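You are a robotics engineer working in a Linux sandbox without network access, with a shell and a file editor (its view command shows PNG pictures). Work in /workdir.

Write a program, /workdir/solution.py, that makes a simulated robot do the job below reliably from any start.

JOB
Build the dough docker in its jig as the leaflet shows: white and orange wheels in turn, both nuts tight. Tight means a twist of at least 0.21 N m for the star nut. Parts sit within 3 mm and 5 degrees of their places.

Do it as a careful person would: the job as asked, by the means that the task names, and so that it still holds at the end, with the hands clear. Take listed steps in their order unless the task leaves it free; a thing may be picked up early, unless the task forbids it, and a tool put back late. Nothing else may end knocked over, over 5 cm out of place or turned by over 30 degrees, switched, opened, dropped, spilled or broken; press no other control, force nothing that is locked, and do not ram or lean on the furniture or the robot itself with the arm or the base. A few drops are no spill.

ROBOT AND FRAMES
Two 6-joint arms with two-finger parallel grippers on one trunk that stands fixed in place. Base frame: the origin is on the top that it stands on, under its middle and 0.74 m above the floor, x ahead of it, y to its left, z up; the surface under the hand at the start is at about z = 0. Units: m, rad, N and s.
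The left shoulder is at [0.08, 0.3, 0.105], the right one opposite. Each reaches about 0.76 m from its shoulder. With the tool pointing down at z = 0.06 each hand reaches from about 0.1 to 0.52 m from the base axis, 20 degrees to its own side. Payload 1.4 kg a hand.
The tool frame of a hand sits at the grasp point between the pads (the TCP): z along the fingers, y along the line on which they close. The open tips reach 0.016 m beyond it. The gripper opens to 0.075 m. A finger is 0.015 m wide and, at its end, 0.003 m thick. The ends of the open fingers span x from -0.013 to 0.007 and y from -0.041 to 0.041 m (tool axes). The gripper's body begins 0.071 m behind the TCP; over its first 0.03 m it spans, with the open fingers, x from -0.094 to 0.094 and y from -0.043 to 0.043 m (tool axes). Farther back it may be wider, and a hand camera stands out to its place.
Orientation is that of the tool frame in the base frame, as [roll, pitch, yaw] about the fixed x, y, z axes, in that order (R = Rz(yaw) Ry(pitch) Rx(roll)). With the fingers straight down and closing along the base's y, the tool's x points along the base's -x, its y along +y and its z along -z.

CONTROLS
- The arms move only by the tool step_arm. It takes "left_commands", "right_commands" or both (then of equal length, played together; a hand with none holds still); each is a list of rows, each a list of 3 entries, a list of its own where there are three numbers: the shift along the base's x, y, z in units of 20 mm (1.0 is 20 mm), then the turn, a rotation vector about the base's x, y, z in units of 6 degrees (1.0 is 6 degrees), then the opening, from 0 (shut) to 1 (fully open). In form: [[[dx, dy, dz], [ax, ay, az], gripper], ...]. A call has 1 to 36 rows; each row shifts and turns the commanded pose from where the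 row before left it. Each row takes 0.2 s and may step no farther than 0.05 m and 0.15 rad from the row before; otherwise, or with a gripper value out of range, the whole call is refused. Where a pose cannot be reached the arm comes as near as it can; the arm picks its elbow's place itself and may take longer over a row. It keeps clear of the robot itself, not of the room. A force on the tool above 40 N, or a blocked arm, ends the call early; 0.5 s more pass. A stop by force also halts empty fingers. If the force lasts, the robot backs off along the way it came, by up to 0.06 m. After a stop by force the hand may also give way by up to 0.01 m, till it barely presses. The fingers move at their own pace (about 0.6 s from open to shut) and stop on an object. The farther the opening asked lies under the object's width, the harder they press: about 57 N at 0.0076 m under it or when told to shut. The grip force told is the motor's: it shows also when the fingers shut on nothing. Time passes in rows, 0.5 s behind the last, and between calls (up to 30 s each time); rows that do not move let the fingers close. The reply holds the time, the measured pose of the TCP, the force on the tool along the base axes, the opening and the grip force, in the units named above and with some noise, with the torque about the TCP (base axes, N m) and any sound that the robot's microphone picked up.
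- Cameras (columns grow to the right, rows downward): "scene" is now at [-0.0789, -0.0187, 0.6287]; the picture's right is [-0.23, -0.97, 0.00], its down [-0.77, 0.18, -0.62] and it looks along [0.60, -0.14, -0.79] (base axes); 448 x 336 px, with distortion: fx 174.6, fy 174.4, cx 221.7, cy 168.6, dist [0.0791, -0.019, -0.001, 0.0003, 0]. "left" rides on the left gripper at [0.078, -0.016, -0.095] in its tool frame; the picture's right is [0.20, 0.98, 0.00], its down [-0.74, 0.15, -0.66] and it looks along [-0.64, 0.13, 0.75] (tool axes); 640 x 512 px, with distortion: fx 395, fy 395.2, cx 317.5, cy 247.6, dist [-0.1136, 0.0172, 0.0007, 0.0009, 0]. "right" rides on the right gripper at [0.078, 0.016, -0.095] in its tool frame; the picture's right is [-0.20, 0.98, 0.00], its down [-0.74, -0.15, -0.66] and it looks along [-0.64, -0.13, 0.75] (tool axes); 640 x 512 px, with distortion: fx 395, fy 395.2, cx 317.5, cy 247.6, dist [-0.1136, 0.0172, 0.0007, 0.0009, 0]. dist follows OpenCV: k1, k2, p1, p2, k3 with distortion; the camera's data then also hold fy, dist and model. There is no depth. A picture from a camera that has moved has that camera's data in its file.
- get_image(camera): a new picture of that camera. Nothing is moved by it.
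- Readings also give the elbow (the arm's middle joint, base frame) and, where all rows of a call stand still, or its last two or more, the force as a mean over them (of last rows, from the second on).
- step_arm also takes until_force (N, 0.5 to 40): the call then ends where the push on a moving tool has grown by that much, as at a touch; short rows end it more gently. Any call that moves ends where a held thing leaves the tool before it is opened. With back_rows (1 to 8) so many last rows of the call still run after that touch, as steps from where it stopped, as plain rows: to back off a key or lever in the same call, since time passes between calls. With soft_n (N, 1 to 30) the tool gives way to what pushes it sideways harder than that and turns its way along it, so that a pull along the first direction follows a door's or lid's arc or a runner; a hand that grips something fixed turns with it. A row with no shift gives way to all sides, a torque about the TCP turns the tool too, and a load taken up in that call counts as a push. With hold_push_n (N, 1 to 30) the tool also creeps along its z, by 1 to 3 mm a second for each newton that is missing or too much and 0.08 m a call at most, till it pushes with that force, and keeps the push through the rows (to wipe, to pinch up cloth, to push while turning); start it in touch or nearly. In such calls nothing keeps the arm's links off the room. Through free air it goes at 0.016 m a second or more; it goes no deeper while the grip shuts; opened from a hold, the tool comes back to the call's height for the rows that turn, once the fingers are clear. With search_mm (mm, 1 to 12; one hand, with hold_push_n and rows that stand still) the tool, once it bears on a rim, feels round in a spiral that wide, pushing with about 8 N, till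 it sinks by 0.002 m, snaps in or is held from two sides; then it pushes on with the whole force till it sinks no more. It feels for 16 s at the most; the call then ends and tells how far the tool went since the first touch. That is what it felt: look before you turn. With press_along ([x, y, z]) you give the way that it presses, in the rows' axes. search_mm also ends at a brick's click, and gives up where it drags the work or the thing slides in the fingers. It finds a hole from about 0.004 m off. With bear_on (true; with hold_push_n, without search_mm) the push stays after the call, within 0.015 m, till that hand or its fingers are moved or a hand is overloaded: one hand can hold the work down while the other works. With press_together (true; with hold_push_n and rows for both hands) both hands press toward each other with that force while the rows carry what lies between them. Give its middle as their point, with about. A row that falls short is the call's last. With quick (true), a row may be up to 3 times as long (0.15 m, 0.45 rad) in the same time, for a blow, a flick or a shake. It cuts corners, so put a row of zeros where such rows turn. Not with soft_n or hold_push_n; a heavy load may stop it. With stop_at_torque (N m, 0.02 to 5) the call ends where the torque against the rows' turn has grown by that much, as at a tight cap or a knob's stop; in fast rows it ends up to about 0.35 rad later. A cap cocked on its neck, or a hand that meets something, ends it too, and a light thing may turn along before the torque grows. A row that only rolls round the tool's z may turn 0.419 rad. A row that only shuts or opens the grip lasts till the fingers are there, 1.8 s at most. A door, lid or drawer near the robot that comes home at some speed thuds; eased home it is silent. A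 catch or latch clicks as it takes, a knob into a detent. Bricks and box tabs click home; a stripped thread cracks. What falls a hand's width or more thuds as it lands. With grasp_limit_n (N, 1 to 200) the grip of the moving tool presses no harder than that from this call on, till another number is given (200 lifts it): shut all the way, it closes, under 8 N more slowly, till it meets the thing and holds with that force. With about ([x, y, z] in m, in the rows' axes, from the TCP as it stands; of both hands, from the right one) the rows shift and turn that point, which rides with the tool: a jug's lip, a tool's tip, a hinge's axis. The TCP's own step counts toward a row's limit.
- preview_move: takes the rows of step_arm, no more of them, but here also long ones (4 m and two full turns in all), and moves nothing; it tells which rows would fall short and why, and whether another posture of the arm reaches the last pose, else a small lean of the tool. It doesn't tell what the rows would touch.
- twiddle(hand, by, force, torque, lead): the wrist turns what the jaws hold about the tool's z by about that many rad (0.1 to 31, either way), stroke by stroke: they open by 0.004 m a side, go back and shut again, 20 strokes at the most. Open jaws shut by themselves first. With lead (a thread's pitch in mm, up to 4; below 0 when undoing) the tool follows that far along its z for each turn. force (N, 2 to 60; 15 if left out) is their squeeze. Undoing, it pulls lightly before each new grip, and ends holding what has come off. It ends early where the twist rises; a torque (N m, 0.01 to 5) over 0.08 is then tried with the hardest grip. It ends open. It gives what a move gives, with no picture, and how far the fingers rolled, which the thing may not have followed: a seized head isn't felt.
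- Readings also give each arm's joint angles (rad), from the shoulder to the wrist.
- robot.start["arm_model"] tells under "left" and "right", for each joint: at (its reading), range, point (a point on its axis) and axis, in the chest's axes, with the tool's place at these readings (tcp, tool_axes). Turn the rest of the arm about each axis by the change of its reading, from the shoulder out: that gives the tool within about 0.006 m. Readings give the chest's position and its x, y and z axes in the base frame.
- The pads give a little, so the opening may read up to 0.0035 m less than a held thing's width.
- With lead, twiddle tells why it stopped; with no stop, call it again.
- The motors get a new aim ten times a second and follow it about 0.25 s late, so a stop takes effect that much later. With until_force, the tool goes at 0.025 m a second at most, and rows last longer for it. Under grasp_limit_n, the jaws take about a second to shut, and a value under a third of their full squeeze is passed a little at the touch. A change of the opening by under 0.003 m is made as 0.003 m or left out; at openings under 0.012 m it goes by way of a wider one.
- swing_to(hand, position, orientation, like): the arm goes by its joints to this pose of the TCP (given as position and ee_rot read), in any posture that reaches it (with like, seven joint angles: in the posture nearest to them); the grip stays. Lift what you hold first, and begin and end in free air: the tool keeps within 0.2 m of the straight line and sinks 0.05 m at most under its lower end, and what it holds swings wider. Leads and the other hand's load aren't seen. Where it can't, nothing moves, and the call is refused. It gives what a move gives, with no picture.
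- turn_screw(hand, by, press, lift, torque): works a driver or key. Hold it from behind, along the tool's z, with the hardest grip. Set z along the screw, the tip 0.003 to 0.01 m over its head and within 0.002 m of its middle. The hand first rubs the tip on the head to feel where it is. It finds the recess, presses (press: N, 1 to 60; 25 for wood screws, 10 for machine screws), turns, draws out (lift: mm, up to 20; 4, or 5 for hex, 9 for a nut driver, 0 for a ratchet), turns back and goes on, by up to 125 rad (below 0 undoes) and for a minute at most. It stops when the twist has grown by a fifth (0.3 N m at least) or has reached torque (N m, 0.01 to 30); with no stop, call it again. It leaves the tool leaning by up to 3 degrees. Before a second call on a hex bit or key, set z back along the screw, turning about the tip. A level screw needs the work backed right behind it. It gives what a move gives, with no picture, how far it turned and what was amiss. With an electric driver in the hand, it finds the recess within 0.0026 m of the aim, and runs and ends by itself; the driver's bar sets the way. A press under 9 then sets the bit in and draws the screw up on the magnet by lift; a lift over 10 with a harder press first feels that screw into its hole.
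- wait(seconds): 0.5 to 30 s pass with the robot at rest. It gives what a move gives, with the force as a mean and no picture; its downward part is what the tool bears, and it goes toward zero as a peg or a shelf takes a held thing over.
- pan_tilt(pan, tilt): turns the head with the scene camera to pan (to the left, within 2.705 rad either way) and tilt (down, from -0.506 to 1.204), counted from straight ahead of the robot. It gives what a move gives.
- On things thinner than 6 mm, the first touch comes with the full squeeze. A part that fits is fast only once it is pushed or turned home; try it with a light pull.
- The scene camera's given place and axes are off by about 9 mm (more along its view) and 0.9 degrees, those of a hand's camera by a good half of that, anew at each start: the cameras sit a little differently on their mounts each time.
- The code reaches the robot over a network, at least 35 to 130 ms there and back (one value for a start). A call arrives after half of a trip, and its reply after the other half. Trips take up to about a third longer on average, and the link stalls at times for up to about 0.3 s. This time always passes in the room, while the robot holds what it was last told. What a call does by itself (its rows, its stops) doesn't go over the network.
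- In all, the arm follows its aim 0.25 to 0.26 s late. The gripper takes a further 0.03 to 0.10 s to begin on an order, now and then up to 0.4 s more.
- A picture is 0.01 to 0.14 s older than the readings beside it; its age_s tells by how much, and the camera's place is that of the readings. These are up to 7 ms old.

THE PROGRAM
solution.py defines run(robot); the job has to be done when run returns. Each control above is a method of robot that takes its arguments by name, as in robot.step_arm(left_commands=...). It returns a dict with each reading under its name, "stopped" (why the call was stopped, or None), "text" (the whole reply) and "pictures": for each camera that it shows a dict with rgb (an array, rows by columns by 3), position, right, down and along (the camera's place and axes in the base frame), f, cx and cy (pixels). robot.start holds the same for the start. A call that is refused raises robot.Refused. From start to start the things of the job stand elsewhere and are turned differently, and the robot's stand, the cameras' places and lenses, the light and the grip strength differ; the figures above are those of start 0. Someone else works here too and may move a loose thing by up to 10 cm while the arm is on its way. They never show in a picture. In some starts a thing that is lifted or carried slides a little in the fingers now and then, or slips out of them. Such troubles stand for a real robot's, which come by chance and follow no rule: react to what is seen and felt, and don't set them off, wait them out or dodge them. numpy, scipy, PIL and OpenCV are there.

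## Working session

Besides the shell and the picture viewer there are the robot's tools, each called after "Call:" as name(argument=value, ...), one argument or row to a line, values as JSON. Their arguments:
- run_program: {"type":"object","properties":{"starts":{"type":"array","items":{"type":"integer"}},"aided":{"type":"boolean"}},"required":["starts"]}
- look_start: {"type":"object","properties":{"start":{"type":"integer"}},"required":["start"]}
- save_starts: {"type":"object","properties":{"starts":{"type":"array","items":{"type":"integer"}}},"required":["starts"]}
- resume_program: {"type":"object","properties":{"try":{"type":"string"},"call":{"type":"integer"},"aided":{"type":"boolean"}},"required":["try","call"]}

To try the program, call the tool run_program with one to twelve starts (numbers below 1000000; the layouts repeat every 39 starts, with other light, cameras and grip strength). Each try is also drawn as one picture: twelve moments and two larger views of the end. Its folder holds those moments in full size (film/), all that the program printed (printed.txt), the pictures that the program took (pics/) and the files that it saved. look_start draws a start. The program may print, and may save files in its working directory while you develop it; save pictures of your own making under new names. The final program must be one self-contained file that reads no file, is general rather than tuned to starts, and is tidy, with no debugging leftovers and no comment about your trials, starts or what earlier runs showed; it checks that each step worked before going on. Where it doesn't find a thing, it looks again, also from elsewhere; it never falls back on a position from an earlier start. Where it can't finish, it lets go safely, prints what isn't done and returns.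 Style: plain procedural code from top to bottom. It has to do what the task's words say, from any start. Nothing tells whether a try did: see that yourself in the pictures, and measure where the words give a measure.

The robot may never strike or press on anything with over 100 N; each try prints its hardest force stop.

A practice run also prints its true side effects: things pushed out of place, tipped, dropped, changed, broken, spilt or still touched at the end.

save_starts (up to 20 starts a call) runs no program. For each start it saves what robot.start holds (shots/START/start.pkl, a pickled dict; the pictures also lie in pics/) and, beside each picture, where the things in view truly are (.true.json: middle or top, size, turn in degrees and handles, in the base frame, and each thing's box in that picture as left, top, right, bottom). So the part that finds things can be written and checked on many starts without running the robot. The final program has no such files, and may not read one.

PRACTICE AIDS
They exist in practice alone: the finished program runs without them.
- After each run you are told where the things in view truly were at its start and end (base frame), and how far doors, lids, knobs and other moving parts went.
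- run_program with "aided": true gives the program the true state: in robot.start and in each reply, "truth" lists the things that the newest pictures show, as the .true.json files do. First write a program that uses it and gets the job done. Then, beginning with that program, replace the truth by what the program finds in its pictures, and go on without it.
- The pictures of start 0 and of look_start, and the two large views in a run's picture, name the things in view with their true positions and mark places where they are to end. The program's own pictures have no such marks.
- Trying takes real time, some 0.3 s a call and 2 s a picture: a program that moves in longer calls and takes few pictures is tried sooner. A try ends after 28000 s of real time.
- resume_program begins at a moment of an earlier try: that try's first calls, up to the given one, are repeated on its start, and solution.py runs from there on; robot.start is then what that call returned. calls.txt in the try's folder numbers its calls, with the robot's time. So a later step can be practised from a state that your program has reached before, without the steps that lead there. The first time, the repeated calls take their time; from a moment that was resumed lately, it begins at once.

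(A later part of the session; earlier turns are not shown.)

```bash
cd /workdir; cat > dev/tab.py <<'E'
import pickle, json, numpy as np, cv2, glob
for s in range(40):
    d=pickle.load(open(f'shots/{s}/start.pkl','rb'))
    th={}
    for f in glob.glob(f'shots/{s}/pics/*.true.json'):
        for t in json.load(open(f))['things']:
            th[(t['name'],tuple(t['centre']))]=t
    print('==',s,d.get('head pan, tilt'),np.round(d['left_position'],2),np.round(d['right_position'],2))
    names={}
    for (n,c),t in th.items(): names.setdefault(n,[]).append(t)
    for n in sorted(names):
        if n in('long bolt','side arm','pin wheel','star nut','docker handle','bolt rack','dough docker leaflet') or 'jig' in n:
            print('  ',n,' '.join('(%.3f %.3f %d)'%(t['centre'][0],t['centre'][1],t['yaw']) for t in names[n]))
    print('   other',[n for n in names if n not in ('long bolt','side arm','pin wheel','star nut','docker handle','bolt rack','dough docker leaflet')][:0])
E
python3 dev/tab.py | grep -v other
```

```text
== 0 [-0.227, 0.904] [0.4  0.29 0.12] [ 0.39 -0.22  0.12]
   bolt rack (0.346 -0.360 -80)
   docker handle (0.441 -0.342 -80)
   dough docker leaflet (0.588 0.040 -91)
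   long bolt (0.287 -0.371 -80) (0.331 -0.363 -80)
   pin wheel (0.202 0.065 21) (0.307 0.049 106) (0.401 0.057 -79) (0.421 0.217 -129) (0.312 0.189 168)
   side arm (0.336 -0.178 -81) (0.277 -0.198 106)
   star nut (0.204 -0.242 -34) (0.497 -0.263 146)
== 1 None [0.4  0.29 0.12] [ 0.39 -0.22  0.13]
   bolt rack (0.325 -0.205 -90)
   docker handle (0.422 -0.205 -90)
   long bolt (0.265 -0.205 -90) (0.310 -0.205 -90)
   pin wheel (0.164 0.191 -109) (0.421 0.327 100) (0.366 0.154 117) (0.458 0.190 4)
   side arm (0.234 0.020 -61) (0.267 -0.081 28)
   star nut (0.454 -0.084 141) (0.524 -0.291 97)
== 2 None [0.19 0.63 0.11] [ 0.4  -0.29  0.12]
   docker handle (0.364 0.189 -77)
   long bolt (0.211 0.154 -77) (0.255 0.164 -77)
   pin wheel (0.125 0.384 74) (0.199 0.726 -120) (0.510 0.658 -133) (0.220 0.436 -96) (0.404 0.564 69)
   side arm (0.260 0.325 -101) (0.470 0.099 5)
   star nut (0.270 0.526 22) (0.311 0.635 23)
== 3 None [0.4  0.29 0.12] [ 0.4  -0.29  0.12]
   bolt rack (0.343 -0.199 -96)
   docker handle (0.439 -0.209 -96)
   long bolt (0.283 -0.194 -96) (0.328 -0.198 -96)
   pin wheel (0.150 0.093 -151) (0.202 -0.003 -69) (0.348 0.201 -120) (0.382 0.361 -29) (0.266 0.112 3)
   side arm (0.448 0.145 -102) (0.477 -0.127 -66)
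   star nut (0.211 -0.198 159) (0.402 -0.073 -102)
== 4 None [0.19 0.63 0.11] [ 0.4  -0.29  0.12]
   bolt rack (0.240 0.101 -86)
   docker handle (0.337 0.107 -87)
   long bolt (0.180 0.097 -86) (0.225 0.100 -86)
   pin wheel (0.165 0.357 -32) (0.273 0.561 -39) (0.522 0.599 -121) (0.398 0.499 -153)
   side arm (0.428 0.169 -24) (0.490 0.041 -132)
   star nut (0.443 0.238 -35) (0.261 0.457 175)
== 5 None [0.4  0.29 0.12] [ 0.4  -0.29  0.12]
   docker handle (0.398 0.083 -92)
   dough docker leaflet (0.632 0.335 -88)
   long bolt (0.241 0.089 -92) (0.286 0.087 -92)
   pin wheel (0.159 0.464 128) (0.187 0.655 125) (0.419 0.524 158) (0.194 0.223 -40) (0.423 0.186 -124)
   side arm (0.532 -0.014 77)
   star nut (0.118 0.081 -78) (0.236 0.337 84)
== 6 None [0.4  0.29 0.11] [ 0.4  -0.29  0.12]
   docker handle (0.365 0.093 -80)
   dough docker leaflet (0.590 0.371 -86)
   long bolt (0.210 0.066 -80) (0.254 0.074 -80)
   pin wheel (0.181 0.581 66) (0.259 0.192 -112) (0.427 0.500 -23) (0.243 0.454 128) (0.336 0.621 169)
   side arm (0.358 0.248 -2) (0.406 0.419 -2)
   star nut (0.348 0.496 171) (0.432 0.157 -63)
== 7 None [0.19 0.63 0.11] [ 0.4  -0.29  0.12]
   docker handle (0.286 0.083 -117)
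   long bolt (0.146 0.155 -117) (0.186 0.135 -117)
   pin wheel (0.395 0.613 -82) (0.165 0.400 51) (0.231 0.308 -163) (0.285 0.478 63) (0.453 0.517 -39)
   side arm (0.358 0.205 -114) (0.459 0.173 141)
   star nut (0.249 0.237 -69) (0.485 -0.017 -9)
== 8 None [0.4  0.29 0.12] [ 0.4  -0.29  0.12]
   docker handle (0.429 0.068 -85)
   long bolt (0.272 0.054 -85) (0.317 0.058 -85)
   pin wheel (0.130 0.447 -43) (0.311 0.456 -180) (0.414 0.545 -168) (0.116 0.578 -107) (0.415 0.444 160)
   side arm (0.188 0.303 4) (0.248 0.194 -127)
   star nut (0.459 0.156 161) (0.316 0.534 -69)
== 9 None [0.4  0.29 0.12] [ 0.4  -0.29  0.12]
   docker handle (0.402 0.101 -82)
   long bolt (0.246 0.080 -82) (0.291 0.086 -82)
   pin wheel (0.179 0.586 38) (0.184 0.315 77) (0.446 0.624 -84) (0.325 0.446 96) (0.445 0.464 138)
   side arm (0.380 0.216 -157) (0.168 0.183 9)
   star nut (0.162 0.041 -62) (0.435 0.014 149)
== 10 None [0.4  0.29 0.12] [ 0.39 -0.22  0.12]
   bolt rack (0.371 -0.342 -99)
   docker handle (0.467 -0.357 -99)
   dough docker leaflet (0.634 -0.070 -90)
   long bolt (0.312 -0.332 -99) (0.356 -0.339 -99)
   pin wheel (0.241 -0.161 46) (0.227 -0.054 -55) (0.317 0.196 161) (0.420 0.048 132) (0.154 0.108 -142)
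   side arm (0.389 -0.211 46) (0.220 -0.394 -56)
   star nut (0.312 0.075 97) (0.465 -0.190 -122)
== 11 None [0.4  0.29 0.12] [ 0.4  -0.29  0.12]
   bolt rack (0.310 -0.196 -88)
   docker handle (0.407 -0.192 -88)
   long bolt (0.250 -0.198 -88) (0.295 -0.196 -88)
   pin wheel (0.183 0.209 -2) (0.262 0.143 -176) (0.336 0.294 7) (0.217 0.047 117) (0.428 0.171 -65)
   side arm (0.175 -0.073 99) (0.278 -0.290 -20)
   star nut (0.251 -0.051 73) (0.374 -0.114 -140)
== 12 None [0.4  0.29 0.11] [ 0.4  -0.29  0.12]
   dough docker leaflet (0.624 0.322 -89)
   long bolt (0.177 0.167 -99) (0.221 0.160 -99)
   pin wheel (0.212 0.279 -80) (0.251 0.639 139) (0.123 0.438 -106) (0.296 0.474 -37) (0.437 0.526 36)
   side arm (0.394 0.234 108) (0.461 0.210 100)
   star nut (0.438 0.435 23) (0.237 0.071 34)
== 13 None [0.19 0.63 0.11] [ 0.4  -0.29  0.12]
   docker handle (0.356 0.216 -79)
   long bolt (0.202 0.186 -79) (0.246 0.194 -79)
   pin wheel (0.249 0.609 -166) (0.205 0.474 -55) (0.362 0.559 -88) (0.194 0.381 -63) (0.411 0.672 63)
   side arm (0.346 0.090 -27) (0.472 0.266 119)
   star nut (0.438 0.517 142) (0.469 0.344 -24)
== 14 None [0.19 0.63 0.1 ] [ 0.4  -0.29  0.12]
   docker handle (0.341 0.090 -80)
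   long bolt (0.186 0.063 -80) (0.230 0.070 -80)
   pin wheel (0.373 0.231 -167) (0.206 0.543 173) (0.442 0.580 -17) (0.297 0.538 108) (0.457 0.481 -69)
   side arm (0.193 0.420 119) (0.277 0.174 148)
   star nut (0.302 0.436 -126) (0.376 0.453 32)
== 15 None [0.19 0.63 0.11] [ 0.4  -0.29  0.12]
   docker handle (0.320 0.149 -116)
   long bolt (0.179 0.218 -116) (0.220 0.198 -116)
   pin wheel (0.184 0.440 161) (0.133 0.597 92) (0.444 0.552 -42) (0.328 0.437 114) (0.344 0.594 -108)
   side arm (0.382 0.220 -4) (0.490 0.405 108)
   star nut (0.500 0.231 -164) (0.276 0.076 -180)
== 16 None [0.4  0.29 0.12] [ 0.4  -0.29  0.12]
   bolt rack (0.352 -0.203 -106)
   docker handle (0.446 -0.229 -106)
   long bolt (0.294 -0.187 -106) (0.338 -0.199 -106)
   pin wheel (0.141 -0.104 -62) (0.132 0.080 -10) (0.406 0.051 -169) (0.475 0.138 -121)
   side arm (0.195 -0.296 100) (0.229 -0.042 -94)
   star nut (0.493 -0.161 -20) (0.430 -0.355 -179)
== 17 None [0.19 0.63 0.11] [ 0.4  -0.29  0.12]
   docker handle (0.402 0.098 -79)
   long bolt (0.247 0.068 -79) (0.292 0.077 -79)
   pin wheel (0.243 0.455 21) (0.340 0.471 -97) (0.373 0.598 108) (0.405 0.206 28) (0.434 0.510 -27)
   side arm (0.215 0.232 168) (0.534 0.023 -2)
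   star nut (0.488 0.217 -116) (0.296 0.220 -73)
== 18 None [0.4  0.29 0.12] [ 0.4  -0.29  0.12]
   bolt rack (0.225 -0.110 -95)
   docker handle (0.322 -0.118 -95)
   dough docker leaflet (0.634 0.030 -90)
   long bolt (0.165 -0.106 -95) (0.210 -0.109 -95)
   pin wheel (0.240 0.086 127) (0.170 0.297 -168) (0.389 0.232 150) (0.476 0.176 -5) (0.295 0.227 39)
   side arm (0.516 -0.265 -114)
   star nut (0.147 0.055 126)
== 19 None [0.4  0.29 0.12] [ 0.4  -0.29  0.12]
   bolt rack (0.243 -0.150 -110)
   docker handle (0.334 -0.184 -110)
   long bolt (0.187 -0.130 -110) (0.229 -0.145 -110)
   pin wheel (0.161 0.210 11) (0.194 0.045 -176) (0.435 0.309 -129) (0.334 0.108 -123)
   side arm (0.435 -0.088 127) (0.560 -0.279 -142)
   star nut (0.243 0.136 -81) (0.426 0.118 -110)
== 20 None [0.4  0.29 0.12] [ 0.4  -0.29  0.12]
   long bolt (0.196 0.117 -97) (0.240 0.111 -97)
   pin wheel (0.309 0.466 79) (0.269 0.589 -111) (0.449 0.536 -14) (0.163 0.459 5) (0.439 0.439 145)
   side arm (0.204 0.234 37) (0.352 0.012 3)
   star nut (0.485 0.150 92) (0.194 0.026 71)
== 21 None [0.4  0.29 0.12] [ 0.4  -0.29  0.12]
   bolt rack (0.423 -0.226 -90)
   docker handle (0.520 -0.226 -90)
   long bolt (0.363 -0.226 -90) (0.408 -0.226 -90)
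   pin wheel (0.261 0.144 169) (0.158 -0.056 -169) (0.356 0.298 -37) (0.333 -0.110 -101) (0.362 0.202 -30)
   side arm (0.472 -0.093 -23) (0.186 -0.146 38)
   star nut (0.220 -0.258 -126) (0.491 0.007 -104)
== 22 None [0.4  0.29 0.11] [ 0.4  -0.29  0.13]
   bolt rack (0.349 -0.203 -87)
   docker handle (0.446 -0.197 -87)
   dough docker leaflet (0.634 -0.070 -90)
   long bolt (0.289 -0.207 -87) (0.334 -0.204 -87)
   pin wheel (0.175 -0.053 65) (0.501 0.245 81) (0.333 0.219 -171)
   side arm (0.244 -0.302 169) (0.462 -0.339 29)
   star nut (0.090 -0.047 46) (0.394 0.150 -74)
== 23 None [0.19 0.63 0.11] [ 0.4  -0.29  0.12]
   docker handle (0.417 0.099 -90)
   long bolt (0.260 0.098 -90) (0.305 0.098 -90)
   pin wheel (0.415 0.544 -151) (0.260 0.648 90) (0.315 0.552 -97) (0.482 0.428 84)
   side arm (0.406 -0.011 160) (0.348 0.192 -145)
   star nut (0.240 0.420 -117) (0.193 0.278 -36)
== 24 None [0.4  0.29 0.11] [ 0.4  -0.29  0.12]
   bolt rack (0.334 -0.159 -85)
   docker handle (0.431 -0.152 -86)
   long bolt (0.274 -0.164 -85) (0.319 -0.160 -85)
   pin wheel (0.240 0.128 80) (0.078 0.102 5) (0.380 0.267 29) (0.428 0.138 -60) (0.164 0.132 -89)
   side arm (0.329 -0.306 24) (0.475 -0.125 48)
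   star nut (0.066 -0.137 -84) (0.202 -0.014 25)
== 25 None [0.39 0.22 0.12] [ 0.4  -0.29  0.12]
   bolt rack (0.229 0.202 -85)
   docker handle (0.326 0.211 -85)
   long bolt (0.169 0.197 -85) (0.214 0.201 -85)
   pin wheel (0.449 0.300 -169) (0.343 0.782 -68) (0.163 0.509 129)
   side arm (0.204 0.124 -172) (0.453 0.209 42)
   star nut (0.471 0.082 107) (0.260 0.330 -121)
== 26 None [0.4  0.29 0.12] [ 0.4  -0.29  0.12]
   bolt rack (0.294 -0.179 -80)
   docker handle (0.390 -0.163 -81)
   long bolt (0.235 -0.189 -80) (0.279 -0.181 -80)
   pin wheel (0.362 0.189 -16) (0.198 0.023 149) (0.273 0.303 19) (0.274 0.203 111) (0.442 -0.079 136)
   side arm (0.453 0.119 173) (0.260 -0.074 115)
   star nut (0.128 -0.075 133) (0.372 -0.280 55)
== 27 None [0.4  0.29 0.11] [ 0.4  -0.29  0.12]
   bolt rack (0.349 -0.220 -93)
   docker handle (0.446 -0.226 -93)
   long bolt (0.289 -0.217 -93) (0.334 -0.219 -93)
   pin wheel (0.240 -0.093 -152) (0.224 0.335 -108) (0.282 0.243 79) (0.459 0.122 25) (0.374 0.218 172)
   side arm (0.152 -0.034 111) (0.196 0.186 102)
   star nut (0.214 0.007 -177)
== 28 None [0.4  0.29 0.12] [ 0.4  -0.29  0.12]
   bolt rack (0.322 0.184 -79)
   docker handle (0.417 0.202 -79)
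   long bolt (0.263 0.172 -79) (0.307 0.181 -79)
   pin wheel (0.327 0.707 131) (0.287 0.571 138) (0.158 0.537 -85) (0.461 0.309 77) (0.441 0.667 -30)
   side arm (0.553 0.122 79) (0.465 0.571 106)
   star nut (0.216 0.370 116) (0.371 0.282 -5)
== 29 None [0.19 0.63 0.11] [ 0.4  -0.29  0.12]
   docker handle (0.429 0.076 -92)
   long bolt (0.272 0.081 -92) (0.317 0.079 -92)
   pin wheel (0.289 0.470 -81) (0.248 0.608 -97) (0.417 0.559 113) (0.165 0.381 -76) (0.401 0.455 3)
   side arm (0.157 0.265 -112) (0.283 0.198 76)
   star nut (0.496 0.279 -169) (0.368 0.200 66)
== 30 None [0.4  0.29 0.11] [ 0.4  -0.29  0.12]
   bolt rack (0.281 -0.172 -101)
   docker handle (0.376 -0.191 -101)
   long bolt (0.222 -0.161 -101) (0.266 -0.169 -101)
   pin wheel (0.316 0.242 -73) (0.311 0.321 -180) (0.424 0.172 -76) (0.527 0.299 105) (0.163 0.071 1)
   side arm (0.342 -0.309 11) (0.279 -0.081 12)
   star nut (0.414 -0.132 -4) (0.404 -0.071 -161)
== 31 None [0.4  0.29 0.11] [ 0.4  -0.29  0.13]
   bolt rack (0.264 -0.178 -105)
   docker handle (0.358 -0.203 -105)
   long bolt (0.206 -0.163 -105) (0.249 -0.175 -105)
   pin wheel (0.200 0.093 -89) (0.477 0.292 -52) (0.177 0.013 -3) (0.289 0.302 71)
   side arm (0.370 -0.284 167) (0.468 -0.082 -101)
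   star nut (0.331 -0.088 -97) (0.347 0.219 -88)
== 32 None [0.19 0.63 0.11] [ 0.4  -0.29  0.12]
   docker handle (0.467 0.062 -85)
   long bolt (0.311 0.048 -85) (0.355 0.052 -85)
   pin wheel (0.192 0.362 -173) (0.280 0.576 86) (0.391 0.638 110) (0.205 0.450 -132) (0.448 0.487 138)
   side arm (0.227 0.268 104) (0.197 0.096 6)
   star nut (0.464 0.406 -10) (0.355 0.466 14)
== 33 None [0.4  0.29 0.12] [ 0.4  -0.29  0.12]
   bolt rack (0.339 0.160 -104)
   docker handle (0.433 0.137 -104)
   long bolt (0.281 0.175 -104) (0.324 0.164 -104)
   pin wheel (0.202 0.431 -28) (0.302 0.571 35) (0.139 0.531 137) (0.337 0.695 -36) (0.402 0.575 -83)
   side arm (0.294 0.305 -108) (0.466 0.287 -98)
   star nut (0.186 0.211 149) (0.230 0.343 101)
== 34 None [0.4  0.29 0.12] [ 0.39 -0.22  0.12]
   bolt rack (0.351 -0.213 -89)
   docker handle (0.448 -0.213 -91)
   long bolt (0.291 -0.215 -89) (0.336 -0.214 -89)
   pin wheel (0.192 0.016 139) (0.207 0.117 101) (0.261 0.249 -100) (0.439 0.147 -144) (0.461 -0.061 61)
   side arm (0.327 -0.081 -92) (0.154 -0.152 134)
   star nut (0.183 0.210 162) (0.223 -0.063 -142)
== 35 None [0.4  0.29 0.12] [ 0.4  -0.29  0.12]
   docker handle (0.317 0.167 -81)
   long bolt (0.162 0.141 -81) (0.207 0.148 -81)
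   pin wheel (0.231 0.361 124) (0.193 0.457 149) (0.438 0.572 -134) (0.320 0.437 -3) (0.465 0.449 -152)
   side arm (0.181 0.271 168) (0.422 0.164 -92)
   star nut (0.484 0.147 -32) (0.262 0.261 26)
== 36 None [0.4  0.29 0.11] [ 0.4  -0.29  0.12]
   docker handle (0.328 0.074 -93)
   dough docker leaflet (0.632 0.332 -93)
   long bolt (0.171 0.081 -93) (0.216 0.079 -93)
   pin wheel (0.286 0.687 131) (0.185 0.581 153) (0.445 0.519 73)
   side arm (0.377 0.201 -174) (0.211 0.197 91)
   star nut (0.467 0.031 5) (0.275 0.177 -159)
== 37 None [0.19 0.63 0.11] [ 0.4  -0.29  0.12]
   docker handle (0.474 0.138 -115)
   long bolt (0.331 0.204 -115) (0.372 0.185 -115)
   pin wheel (0.136 0.562 -73) (0.199 0.691 156) (0.292 0.597 97) (0.378 0.515 -174) (0.207 0.465 49)
   side arm (0.434 0.606 103) (0.196 0.140 -104)
   star nut (0.460 0.518 -77) (0.153 0.336 -168)
== 38 None [0.19 0.63 0.11] [ 0.4  -0.29  0.12]
   docker handle (0.392 0.141 -110)
   long bolt (0.244 0.193 -110) (0.286 0.178 -110)
   pin wheel (0.370 0.688 -87) (0.457 0.653 167) (0.289 0.682 -159) (0.310 0.589 -147) (0.215 0.570 76)
   side arm (0.454 0.240 -70) (0.190 0.450 144)
   star nut (0.463 0.545 83) (0.132 0.353 15)
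== 39 None [0.4  0.29 0.12] [ 0.39 -0.22  0.12]
   bolt rack (0.346 -0.360 -80)
   docker handle (0.441 -0.342 -80)
   dough docker leaflet (0.588 0.040 -91)
   long bolt (0.287 -0.371 -80) (0.331 -0.363 -80)
   pin wheel (0.202 0.065 21) (0.307 0.049 106) (0.401 0.057 -79) (0.421 0.217 -129) (0.312 0.189 168)
   side arm (0.336 -0.178 -81) (0.277 -0.198 106)
   star nut (0.204 -0.242 -34) (0.497 -0.263 146)
```

```bash
cd /workdir; cat > dev/lib0.py <<'E'
import numpy as np, cv2, pickle, time
from scipy.spatial.transform import Rotation as Rot
def rpy(r): return Rot.from_euler('xyz', r).as_matrix()
def torpy(R): return Rot.from_matrix(R).as_euler('xyz').tolist()
DOWN=np.diag([-1.,1,-1])
def Rz(a): return Rot.from_rotvec([0,0,a]).as_matrix()
def Ry(a): return Rot.from_rotvec([0,a,0]).as_matrix()
def Rx(a): return Rot.from_rotvec([a,0,0]).as_matrix()
S={}
def upd(r):
    S['r']=r; return r
def pose(h):
    r=S['r']; return np.array(r[h+'_position']), rpy(r[h+'_ee_rot'])
def move(robot,h,p,R,g=1.0,step=0.03,**kw):
    p0,R0=pose(h)
    d=np.array(p)-p0; w=Rot.from_matrix(R@R0.T).as_rotvec()
    n=int(max(1,np.ceil(np.linalg.norm(d)/step),np.ceil(np.linalg.norm(w)/0.13)))
    row=[(d/n/0.02).tolist(),(w/n/np.radians(6)).tolist(),g]
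    while n>0:
        k=min(n,36); n-=k
        r=upd(robot.step_arm(**{h+'_commands':[row]*k},**kw))
    p1,R1=pose(h)
    print(h,'to',np.round(p,4),'got',np.round(p1-p,4),np.round(np.degrees(Rot.from_matrix(R1@R.T).as_rotvec()),2),r['stopped'],r[h+'_contact_force'],list(r['pictures']),r['time_s'])
    return r
E
cat dev/lib0.py > solution.py; cat >> solution.py <<'E'
def run(robot):
    upd(robot.start)
    h='left'
    r=move(robot,h,[0.36,0.25,0.22],DOWN)
    print(r['text'])
    R=Ry(-0.35)@DOWN
    for y,z in ((0.2,0.22),(0.1,0.22),(0.0,0.22),(0.2,0.13),(0.1,0.16),(0.0,0.17)):
        r=move(robot,h,[0.47,y,z],R)
        r=upd(robot.get_image(camera=h))
    print(r['text'])
    print(r.keys())
    print([m for m in dir(robot) if not m.startswith('_')])
E
```

```text
(no output)
```

Call:
run_program(
  starts=[3],
  aided=true,
)

```text
start 3: the program crashed; ended at 3 s after 3 calls; force stops 0; side effects: none; picture: runs/004_start3/film.png
truly, at the start (base frame, m): long bolt middle [0.283, -0.194, 0.083], turned -96.0 degrees; side arm middle [0.448, 0.145, 0.004], turned -102.0 degrees; long bolt middle [0.328, -0.198, 0.083], turned -96.0 degrees; side arm middle [0.477, -0.127, 0.004], turned -66.0 degrees; pin wheel middle [0.15, 0.093, 0.011], turned -151.0 degrees; pin wheel middle [0.202, -0.003, 0.011], turned -69.0 degrees; pin wheel middle [0.348, 0.201, 0.011], turned -120.0 degrees; pin wheel middle [0.382, 0.361, 0.011], turned -29.0 degrees; pin wheel middle [0.266, 0.112, 0.011], turned 3.0 degrees; docker handle middle [0.439, -0.209, 0.078], turned -96.0 degrees; star nut middle [0.211, -0.198, 0.008], turned 159.0 degrees; star nut middle [0.402, -0.073, 0.008], turned -102.0 degrees; bolt rack middle [0.343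, -0.199, 0.035], turned -96.0 degrees; hopper middle [0.39, -0.415, 0.023], turned -90.0 degrees; burr housing middle [0.27, -0.4, 0.019], turned -90.0 degrees; bridge middle [0.48, -0.485, 0.005], turned -90.0 degrees
truly, at the end (base frame, m): long bolt middle [0.283, -0.194, 0.083], turned -96.0 degrees; side arm middle [0.448, 0.145, 0.004], turned -102.0 degrees; long bolt middle [0.328, -0.198, 0.083], turned -96.0 degrees; side arm middle [0.477, -0.127, 0.004], turned -66.0 degrees; pin wheel middle [0.15, 0.093, 0.011], turned -151.0 degrees; pin wheel middle [0.202, -0.003, 0.011], turned -69.0 degrees; pin wheel middle [0.348, 0.201, 0.011], turned -120.0 degrees; pin wheel middle [0.382, 0.361, 0.011], turned -29.0 degrees; pin wheel middle [0.266, 0.112, 0.011], turned 3.0 degrees; docker handle middle [0.439, -0.209, 0.078], turned -96.0 degrees; star nut middle [0.211, -0.198, 0.008], turned 159.0 degrees; star nut middle [0.402, -0.073, 0.008], turned -102.0 degrees; bolt rack middle [0.343, -0.199, 0.035], turned -96.0 degrees; hopper middle [0.39, -0.415, 0.023], turned -90.0 degrees; burr housing middle [0.27, -0.4, 0.019], turned -90.0 degrees; bridge middle [0.48, -0.485, 0.005], turned -90.0 degrees
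left to [0.36 0.25 0.22] got [ 0.0263  0.0236 -0.0715] [-1.12  1.03 -0.37] None [-0.9, 0.2, -1.5] [] 1.2
time_s: 1.2
left_position: [0.3863, 0.2736, 0.1485]
left_ee_rot: [-3.122, -0.018, 3.135]
left_contact_force: [-0.9, 0.2, -1.5]
left_moment: [-0.04, -0.07, -0.05]
left_width: 0.0751
left_finger_force: 0.0
left_joint angles: [0.063, 0.414, 0.0, 1.232, 1.511, 1.552, 0.056]
left_elbow: [0.1862, 0.292, 0.347]
left hand out of reach, approached as far as the arm can: row 3 (row 3: joint 4 at its end (1 is at the shoulder); short by 0.019 m and 0.0 rad)
right_position: [0.3989, -0.2917, 0.1226]
right_ee_rot: [3.119, -0.01, 3.138]
right_contact_force: [0.2, 0.6, 0.1]
right_moment: [0.0, 0.02, 0.01]
right_width: 0.0751
right_finger_force: 0.0
right_joint angles: [0.012, 0.445, 0.0, 1.29, 1.415, 1.548, 0.014]
right_elbow: [0.1939, -0.298, 0.3431]
left joints allow a turn about the tool's z of: [2.269, -2.094]
chest position: [-0.0001, 0.0, 0.1052]
chest axes: [[1.0, 0.0, 0.0], [0.0, 1.0, 0.0], [0.0, 0.0, 1.0]]
left to [0.47 0.2  0.22] got [-0.0276  0.0192 -0.0046] [-1.11  2.64 -0.7 ] None [-3.0, 1.2, -2.4] [] 2.5
Traceback (most recent call last):
  File "solution.py", line 32, in run
    r=move(robot,h,[0.47,y,z],R)
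  File "solution.py", line 15, in move
    p0,R0=pose(h)
          ~~~~^^^
  File "solution.py", line 13, in pose
    r=S['r']; return np.array(r[h+'_position']), rpy(r[h+'_ee_rot'])
                              ~^^^^^^^^^^^^^^^
KeyError: 'left_position'
```

```bash
cd /workdir; cat > dev/kin.py <<'E'
import numpy as np, pickle
from scipy.spatial.transform import Rotation as Rot
from scipy.optimize import least_squares
IDX=[0,1,3,4,5,6]
def rot(a,t):
    a=a/np.linalg.norm(a); K=np.array([[0,-a[2],a[1]],[a[2],0,-a[0]],[-a[1],a[0],0]])
    return np.eye(3)+np.sin(t)*K+(1-np.cos(t))*K@K
def fk(m,q,full=False):
    R=np.eye(3); t=np.zeros(3); pts=[];axs=[]
    for k,i in enumerate(IDX):
        a=np.array(m['axis'][i]); p=np.array(m['point'][i])
        pts.append(R@p+t+[0,0,0.105]); axs.append(R@a)
        r=rot(a,q[k]-m['at'][i]); t=R@(p-r@p)+t; R=R@r
    P=R@np.array(m['tcp'])+t+[0,0,0.105]; RR=R@np.array(m['tool_axes']).T
    return (P,RR,np.array(pts),np.array(axs)) if full else (P,RR)
def ik(m,p,R,q0=None):
    lo=np.array([m['range'][i][0] for i in IDX]); hi=np.array([m['range'][i][1] for i in IDX])
    q=np.array([m['at'][i] for i in IDX]) if q0 is None else np.array(q0)
    for it in range(60):
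        P,RR,pts,axs=fk(m,q,True)
        e=np.r_[p-P,0.2*Rot.from_matrix(R@RR.T).as_rotvec()]
        if np.linalg.norm(e)<1e-5: break
        J=np.vstack([np.cross(axs,P-pts).T,0.2*axs.T])
        dq=np.linalg.solve(J.T@J+1e-5*np.eye(6),J.T@e); q=q+dq*min(1,0.4/np.abs(dq).max())
    return q,np.linalg.norm(e),np.minimum(q-lo,hi-q)
if __name__=='__main__':
    d=pickle.load(open('shots/3/start.pkl','rb')); m=d['arm_model']['left']
    np.set_printoptions(precision=3,suppress=True,linewidth=200)
    for h in ('left','right'):
      P,RR,pts,axs=fk(d['arm_model'][h],np.array([0,0,np.pi/2,0,np.pi/2,0]),True); print(P,RR,pts,axs,sep='\n')
    DOWN=np.diag([-1.,1,-1])
    for tilt in (0,10,20,30,45,60,90):
        print('tilt',tilt,' r:',np.arange(0.1,0.66,0.05))
        for z in (0.0,0.03,0.06,0.1,0.14,0.16,0.18,0.2,0.22,0.26,0.3):
            row=[]
            for r in np.arange(0.1,0.66,0.05):
                q,e,mg=ik(m,np.array([0.06+r,0.3,z]),rot(np.array([0,1.,0]),-np.radians(tilt))@DOWN)
                row.append('  --  ' if e>1e-3 else '%5.2f%d'%(mg.min(),mg.argmin()))
            print('%.2f'%z,' '.join(row))
E
python3 dev/kin.py
```

```text
[0.565 0.3   0.385]
[[-0.  0.  1.]
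 [ 0.  1.  0.]
 [-1.  0. -0.]]
[[0.06  0.3   0.064]
 [0.08  0.3   0.105]
 [0.08  0.3   0.369]
 [0.325 0.3   0.429]
 [0.399 0.3   0.469]
 [0.434 0.3   0.429]]
[[ 0.  0. -1.]
 [ 0.  1.  0.]
 [ 0.  1.  0.]
 [ 0.  1.  0.]
 [ 0. -0.  1.]
 [-1. -0.  0.]]
[ 0.565 -0.3    0.385]
[[ 0. -0.  1.]
 [ 0.  1.  0.]
 [-1. -0. -0.]]
[[ 0.06  -0.3    0.064]
 [ 0.08  -0.3    0.105]
 [ 0.08  -0.3    0.369]
 [ 0.325 -0.3    0.429]
 [ 0.399 -0.3    0.469]
 [ 0.434 -0.3    0.429]]
[[ 0.  0.  1.]
 [-0.  1.  0.]
 [-0.  1.  0.]
 [-0.  1. -0.]
 [ 0.  0. -1.]
 [ 1.  0. -0.]]
tilt 0  r: [0.1  0.15 0.2  0.25 0.3  0.35 0.4  0.45 0.5  0.55 0.6  0.65]
0.00  0.402  0.552  0.732  0.723  0.663  0.573  0.443  0.243   --     --     --     --  
0.03  0.493  0.583  0.613  0.593  0.553  0.463  0.343  0.113   --     --     --     --  
0.06  0.353  0.443  0.483  0.473  0.433  0.353  0.233 -0.063   --     --     --     --  
0.10  0.193  0.273  0.313  0.323  0.283  0.203  0.063   --     --     --     --     --  
0.14  0.043  0.123  0.153  0.163  0.123  0.033 -0.163   --     --     --     --     --  
0.16 -0.043  0.043  0.083  0.083  0.043 -0.063 -0.413   --     --     --     --     --  
0.18 -0.113 -0.043 -0.003 -0.003 -0.053 -0.163   --     --     --     --     --     --  
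0.20 -0.183 -0.123 -0.083 -0.093 -0.143 -0.293   --     --     --     --     --     --  
0.22 -0.253 -0.193 -0.173 -0.183 -0.243 -0.513   --     --     --     --     --     --  
0.26 -0.403 -0.363 -0.343 -0.383 -0.533   --     --     --     --     --     --     --  
0.30 -0.573 -0.543 -0.563 -0.723   --     --     --     --     --     --     --     --  
tilt 10  r: [0.1  0.15 0.2  0.25 0.3  0.35 0.4  0.45 0.5  0.55 0.6  0.65]
0.00  0.312  0.432  0.592  0.772  0.873  0.813  0.713  0.583  0.343   --     --     --  
0.03  0.422  0.532  0.682  0.763  0.753  0.703  0.613  0.473  0.193   --     --     --  
0.06  0.393  0.533  0.613  0.643  0.633  0.583  0.503  0.363   --     --     --     --  
0.10  0.243  0.363  0.443  0.483  0.473  0.433  0.343  0.183   --     --     --     --  
0.14  0.103  0.213  0.283  0.323  0.313  0.273  0.173 -0.103   --     --     --     --  
0.16  0.033  0.143  0.213  0.243  0.233  0.183  0.073   --     --     --     --     --  
0.18 -0.033  0.063  0.133  0.163  0.153  0.093 -0.043   --     --     --     --     --  
0.20 -0.103 -0.013  0.053  0.083  0.063 -0.003 -0.203   --     --     --     --     --  
0.22 -0.173 -0.083 -0.033 -0.013 -0.033 -0.113   --     --     --     --     --     --  
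0.26 -0.313 -0.243 -0.193 -0.193 -0.243   --     --     --     --     --     --     --  
0.30 -0.473 -0.413 -0.393 -0.423   --     --     --     --     --     --     --     --  
tilt 20  r: [0.1  0.15 0.2  0.25 0.3  0.35 0.4  0.45 0.5  0.55 0.6  0.65]
0.00  0.232  0.312  0.442  0.612  0.802  1.012  0.983  0.883  0.743  0.473   --     --  
0.03  0.342  0.422  0.542  0.692  0.872  0.933  0.873  0.783  0.633  0.212   --     --  
0.06  0.413  0.532  0.642  0.782  0.833  0.813  0.763  0.673  0.523   --     --     --  
0.10  0.283  0.453  0.573  0.643  0.673  0.663  0.613  0.513  0.333   --     --     --  
0.14  0.163  0.313  0.413  0.483  0.513  0.503  0.453  0.343   --     --     --     --  
0.16  0.103  0.243  0.343  0.403  0.433  0.423  0.363  0.243   --     --     --     --  
0.18  0.043  0.173  0.263  0.323  0.353  0.333  0.273  0.123   --     --     --     --  
0.20 -0.023  0.103  0.193  0.253  0.273  0.253  0.173 -0.063   --     --     --     --  
0.22 -0.083  0.033  0.123  0.173  0.183  0.163  0.063   --     --     --     --     --  
0.26 -0.213 -0.113 -0.043 -0.003 -0.003 -0.063   --     --     --     --     --     --  
0.30 -0.353 -0.273 -0.213 -0.203 -0.243   --     --     --     --     --     --     --  
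tilt 30  r: [0.1  0.15 0.2  0.25 0.3  0.35 0.4  0.45 0.5  0.55 0.6  0.65]
0.00  0.162  0.202  0.302  0.442  0.612  0.812  1.022  1.183  1.073  0.923  0.412   --  
0.03  0.282  0.312  0.402  0.532  0.692  0.882  1.092  1.073  0.973  0.813   --     --  
0.06  0.381  0.432  0.512  0.632  0.782  0.962  1.023  0.963  0.863  0.703   --     --  
0.10  0.323  0.523  0.662  0.772  0.863  0.883  0.873  0.813  0.713  0.513   --     --  
0.14  0.223  0.403  0.543  0.643  0.703  0.723  0.713  0.653  0.543   --     --     --  
0.16  0.173  0.343  0.473  0.573  0.623  0.653  0.633  0.573  0.443   --     --     --  
0.18  0.123  0.273  0.403  0.493  0.553  0.573  0.553  0.483  0.323   --     --     --  
0.20  0.073  0.213  0.333  0.423  0.473  0.483  0.463  0.383  0.143   --     --     --  
0.22  0.023  0.153  0.263  0.343  0.393  0.403  0.373  0.283   --     --     --     --  
0.26 -0.103  0.023  0.123  0.193  0.223  0.223  0.163   --     --     --     --     --  
0.30 -0.233 -0.123 -0.043  0.023  0.043  0.003   --     --     --     --     --     --  
tilt 45  r: [0.1  0.15 0.2  0.25 0.3  0.35 0.4  0.45 0.5  0.55 0.6  0.65]
0.00 -0.261  0.052  0.082  0.192  0.352  0.532  0.732  0.942  1.192  1.391  1.201  0.702
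0.03 -0.121  0.162  0.192  0.282  0.422  0.592  0.782  1.002  1.242  1.353  1.162  0.582
0.06  0.001  0.292  0.312  0.392  0.512  0.672  0.852  1.062  1.302  1.243  1.082  0.322
0.10  0.131  0.371  0.472  0.542  0.652  0.792  0.962  1.172  1.193  1.103  0.932   --  
0.14  0.251  0.451  0.642  0.702  0.802  0.932  1.102  1.093  1.043  0.943  0.702   --  
0.16  0.273  0.483  0.663  0.782  0.882  0.993  1.023  1.013  0.963  0.863  0.512   --  
0.18  0.243  0.433  0.603  0.753  0.853  0.923  0.943  0.933  0.883  0.773   --     --  
0.20  0.203  0.383  0.543  0.683  0.783  0.843  0.863  0.853  0.793  0.673   --     --  
0.22  0.163  0.333  0.483  0.613  0.703  0.763  0.783  0.773  0.703  0.543   --     --  
0.26  0.083  0.233  0.363  0.473  0.553  0.603  0.623  0.593  0.493   --     --     --  
0.30 -0.033  0.113  0.233  0.333  0.403  0.443  0.433  0.373   --     --     --     --  
tilt 60  r: [0.1  0.15 0.2  0.25 0.3  0.35 0.4  0.45 0.5  0.55 0.6  0.65]
0.00 -0.811 -0.551 -0.122 -0.062  0.092  0.272  0.472  0.682  0.912  1.123  1.243  1.121
0.03 -0.591 -0.321 -0.012  0.042  0.162  0.332  0.512  0.722  0.942  1.182  1.333  1.171
0.06 -0.411 -0.161  0.112  0.152  0.252  0.402  0.572  0.772  0.982  1.232  1.411  1.162
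0.10 -0.211  0.001  0.272  0.302  0.382  0.512  0.672  0.862  1.072  1.312  1.432  1.062
0.14 -0.051  0.141  0.371  0.462  0.532  0.642  0.792  0.972  1.172  1.412  1.322  0.912
0.16  0.031  0.201  0.411  0.542  0.612  0.722  0.862  1.032  1.232  1.393  1.252  0.812
0.18  0.101  0.261  0.451  0.632  0.692  0.792  0.932  1.102  1.302  1.313  1.172  0.692
0.20  0.171  0.311  0.491  0.701  0.772  0.872  1.002  1.172  1.283  1.233  1.072  0.492
0.22  0.231  0.371  0.541  0.731  0.862  0.952  1.082  1.223  1.203  1.153  0.972   --  
0.26  0.263  0.443  0.613  0.763  0.893  0.983  1.033  1.063  1.043  0.973  0.652   --  
0.30  0.193  0.353  0.513  0.643  0.753  0.833  0.883  0.893  0.863  0.763   --     --  
tilt 90  r: [0.1  0.15 0.2  0.25 0.3  0.35 0.4  0.45 0.5  0.55 0.6  0.65]
0.00 -1.571 -1.771 -0.662 -0.562 -1.293 -0.773 -0.463 -0.253 -0.073  0.103  0.253  0.423
0.03 -1.411 -1.561 -1.781 -0.452 -1.083 -0.553 -0.293 -0.113  0.043  0.183  0.333  0.483
0.06 -1.231 -1.301 -1.311   --   -0.533 -0.243 -0.093  0.043  0.163  0.283  0.413  0.563
0.10 -0.971 -0.941 -0.731 -0.182 -0.122  0.052  0.203  0.263  0.333  0.433  0.543  0.673
0.14 -0.731 -0.631 -0.381 -0.022  0.012  0.142  0.302  0.483  0.513  0.583  0.673  0.783
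0.16 -0.621 -0.511 -0.261  0.062  0.092  0.192  0.352  0.532  0.603  0.663  0.743  0.853
0.18 -0.521 -0.391 -0.161  0.142  0.162  0.262  0.402  0.572  0.693  0.743  0.813  0.913
0.20 -0.421 -0.291 -0.071  0.222  0.242  0.322  0.452  0.622  0.783  0.823  0.883  0.983
0.22 -0.331 -0.201  0.001  0.281  0.322  0.392  0.522  0.672  0.852  0.893  0.953  1.053
0.26 -0.161 -0.041  0.141  0.361  0.482  0.542  0.652  0.792  0.972  1.053  1.103  1.193
0.30 -0.001  0.111  0.261  0.451  0.652  0.712  0.802  0.942  1.102  1.213  1.263  1.172
```

```bash
cd /workdir; cat dev/lib0.py > solution.py; cat >> solution.py <<'E'
def run(robot):
    upd(robot.start)
    print([m for m in dir(robot) if not m.startswith('_')])
    h='left'
    R=Ry(-0.75)@DOWN
    r=move(robot,h,[0.42,0.25,0.17],R)
    print(r['text'])
    r=upd(robot.wait(seconds=0.5)); print(r[h+'_position'])
    r=upd(robot.wait(seconds=1.5)); print(r[h+'_position'])
    for x,y,z,yaw in ((0.42,0.15,0.25,-0.1),(0.5,0.15,0.29,-0.2),(0.5,0.05,0.29,-0.3),(0.5,-0.03,0.28,-0.4),(0.47,-0.03,0.2,-0.4),(0.47,0.06,0.2,-0.3),(0.47,0.15,0.2,-0.2)):
        r=move(robot,h,[x,y,z],Rz(yaw)@R)
        print([l for l in r['text'].split('\n') if 'reach' in l])
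        r=upd(robot.wait(seconds=0.5)); print(r[h+'_position'])
        r=robot.get_image(camera=h)
    print(r['text'])
    print(r.keys())
E
```

```text
(no output)
```

Call:
run_program(
  starts=[3],
  aided=true,
)

```text
start 3: the program ran to its end; ended at 22 s after 24 calls; force stops 0; side effects: none; picture: runs/005_start3/film.png
truly, at the start (base frame, m): long bolt middle [0.283, -0.194, 0.083], turned -96.0 degrees; side arm middle [0.448, 0.145, 0.004], turned -102.0 degrees; long bolt middle [0.328, -0.198, 0.083], turned -96.0 degrees; side arm middle [0.477, -0.127, 0.004], turned -66.0 degrees; pin wheel middle [0.15, 0.093, 0.011], turned -151.0 degrees; pin wheel middle [0.202, -0.003, 0.011], turned -69.0 degrees; pin wheel middle [0.348, 0.201, 0.011], turned -120.0 degrees; pin wheel middle [0.382, 0.361, 0.011], turned -29.0 degrees; pin wheel middle [0.266, 0.112, 0.011], turned 3.0 degrees; docker handle middle [0.439, -0.209, 0.078], turned -96.0 degrees; star nut middle [0.211, -0.198, 0.008], turned 159.0 degrees; star nut middle [0.402, -0.073, 0.008], turned -102.0 degrees; bolt rack middle [0.343, -0.199, 0.035], turned -96.0 degrees; hopper middle [0.39, -0.415, 0.023], turned -90.0 degrees; burr housing middle [0.27, -0.4, 0.019], turned -90.0 degrees; bridge middle [0.48, -0.485, 0.005], turned -90.0 degrees
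truly, at the end (base frame, m): long bolt middle [0.283, -0.194, 0.083], turned -96.0 degrees; side arm middle [0.448, 0.145, 0.004], turned -102.0 degrees; long bolt middle [0.328, -0.198, 0.083], turned -96.0 degrees; side arm middle [0.477, -0.127, 0.004], turned -66.0 degrees; pin wheel middle [0.15, 0.093, 0.011], turned -151.0 degrees; pin wheel middle [0.202, -0.003, 0.011], turned -69.0 degrees; pin wheel middle [0.348, 0.201, 0.011], turned -120.0 degrees; pin wheel middle [0.266, 0.112, 0.011], turned 3.0 degrees; docker handle middle [0.439, -0.209, 0.078], turned -96.0 degrees; star nut middle [0.211, -0.198, 0.008], turned 159.0 degrees; star nut middle [0.402, -0.073, 0.008], turned -102.0 degrees; bolt rack middle [0.343, -0.199, 0.035], turned -96.0 degrees; hopper middle [0.39, -0.415, 0.023], turned -90.0 degrees; burr housing middle [0.27, -0.4, 0.019], turned -90.0 degrees; bridge middle [0.48, -0.485, 0.005], turned -90.0 degrees; dough docker leaflet middle [0.634, 0.0, 0.133], turned -91.0 degrees
['Refused', 'start']
left to [0.42 0.25 0.17] got [-0.0069  0.     -0.0051] [ 0.02  3.27 -1.31] None [1.7, 0.0, 2.1] [] 1.8
time_s: 1.8
left_position: [0.4131, 0.25, 0.1649]
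left_ee_rot: [3.142, 0.693, 3.119]
left_contact_force: [1.7, 0.0, 2.1]
left_moment: [-0.02, 0.06, -0.07]
left_width: 0.0751
left_finger_force: 0.0
left_joint angles: [0.171, -0.129, 0.0, 1.895, 0.688, 1.665, 0.115]
left_elbow: [0.0462, 0.302, 0.367]
right_position: [0.3989, -0.2917, 0.1226]
right_ee_rot: [3.119, -0.01, 3.138]
right_contact_force: [0.2, 0.6, 0.1]
right_moment: [0.0, 0.02, 0.01]
right_width: 0.0751
right_finger_force: 0.0
right_joint angles: [0.012, 0.445, 0.0, 1.29, 1.415, 1.548, 0.014]
right_elbow: [0.1939, -0.298, 0.3431]
left joints allow a turn about the tool's z of: [2.269, -1.92]
chest position: [-0.0001, 0.0, 0.1052]
chest axes: [[1.0, 0.0, 0.0], [0.0, 1.0, 0.0], [0.0, 0.0, 1.0]]
[0.4189, 0.2501, 0.1677]
[0.4187, 0.25, 0.1675]
left to [0.42 0.15 0.25] got [ 0.0042 -0.0015  0.0062] [-1.41 -3.49 -0.31] None [-1.5, 2.4, -2.8] [] 6.4
[]
[0.4219, 0.151, 0.2523]
left to [0.5  0.15 0.29] got [ 0.002  -0.0016  0.0063] [ 0.02 -1.17  2.19] None [-5.0, 1.9, -4.4] [] 8.9
[]
[0.4997, 0.149, 0.2964]
left to [0.5  0.05 0.29] got [0.0013 0.0471 0.0018] [ 0.33 -0.45  2.1 ] None [-0.9, 0.4, 0.1] [] 11.2
["left hand out of reach, approached as far as the arm can: row 3 (row 3: the arm can't take that pose from this posture; short by 0.022 m and 0.035 rad)"]
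[0.5005, 0.0974, 0.2912]
left to [ 0.5  -0.03  0.28] got [-0.0017  0.1221  0.0113] [ 0.38 -0.26  7.14] None [-0.5, 0.5, 0.1] [] 13.2
["left hand out of reach, approached as far as the arm can: row 1 (row 1: the arm can't take that pose from this posture; short by 0.017 m and 0.017 rad)"]
[0.4983, 0.092, 0.2913]
left to [ 0.47 -0.03  0.2 ] got [-0.0053  0.0002 -0.0019] [ 0.53  1.96 -0.52] None [2.5, -1.4, 2.7] [] 16.1
[]
[0.4669, -0.0307, 0.1978]
left to [0.47 0.06 0.2 ] got [ 0.0004 -0.0034 -0.0157] [1.09 1.76 1.19] None [3.8, -3.0, 1.7] [] 18.6
[]
[0.4718, 0.0563, 0.1846]
left to [0.47 0.15 0.2 ] got [0.001  0.0032 0.0044] [ 0.39 -0.31  0.95] None [2.6, -1.0, 2.1] [] 21.1
[]
[0.4713, 0.152, 0.2046]
taken
dict_keys(['stopped', 'text', 'taken', 'truth', 'pictures'])
```

```bash
cd /workdir; ls runs/005_start3 runs/005_start3/*/; cat runs/005_start3/calls.txt | cut -c1-200 | head
```

```text
runs/005_start3:
calls.txt
film
film.png
pics
printed.txt
solution.py

runs/005_start3/film/:
00_0s.png
01_0s.png
02_6s.png
03_6s.png
04_6s.png
05_12s.png
06_12s.png
07_19s.png
08_19s.png
09_19s.png
10_22s.png
11_22s.png

runs/005_start3/pics/:
000_left.json
000_left.png
000_right.json
000_right.png
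000_scene.json
000_scene.png
007_left.json
007_left.png
010_left.json
010_left.png
014_left.json
014_left.png
017_left.json
017_left.png
020_left.json
020_left.png
024_left.json
024_left.png
027_left.json
027_left.png
1 1.8 s step_arm
2 2.8 s wait
3 4.9 s wait
4 6.4 s step_arm
5 7.5 s wait
6 7.6 s get_image
7 8.9 s step_arm
8 10.0 s wait
9 10.1 s get_image
10 11.2 s step_arm
```

View /workdir/runs/005_start3/film.png

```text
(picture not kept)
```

```bash
cd /workdir; cat > dev/mont.py <<'E'
import sys,cv2,numpy as np
# usage: mont.py out cols scale flip files...
out,cols,sc,flip=sys.argv[1],int(sys.argv[2]),float(sys.argv[3]),int(sys.argv[4])
ims=[]
for f in sys.argv[5:]:
    im=cv2.imread(f)
    if flip: im=im[::-1,::-1].copy()
    im=cv2.resize(im,None,fx=sc,fy=sc,interpolation=cv2.INTER_CUBIC if sc>1 else cv2.INTER_AREA)
    cv2.putText(im,'/'.join(f.split('/')[-3::2])[:-4],(3,14),0,0.45,(0,255,255),1); ims.append(im)
H=max(i.shape[0] for i in ims);W=max(i.shape[1] for i in ims)
ims=[cv2.copyMakeBorder(i,0,H-i.shape[0],0,W-i.shape[1],cv2.BORDER_CONSTANT) for i in ims]
while len(ims)%cols: ims.append(np.zeros_like(ims[0]))
cv2.imwrite(out,np.vstack([np.hstack(ims[i:i+cols]) for i in range(0,len(ims),cols)]))
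E
P=runs/005_start3/pics; python3 dev/mont.py dev/m.png 3 1 1 $P/007_left.png $P/010_left.png $P/014_left.png $P/020_left.png $P/024_left.png $P/027_left.png
```

```text
(no output)
```

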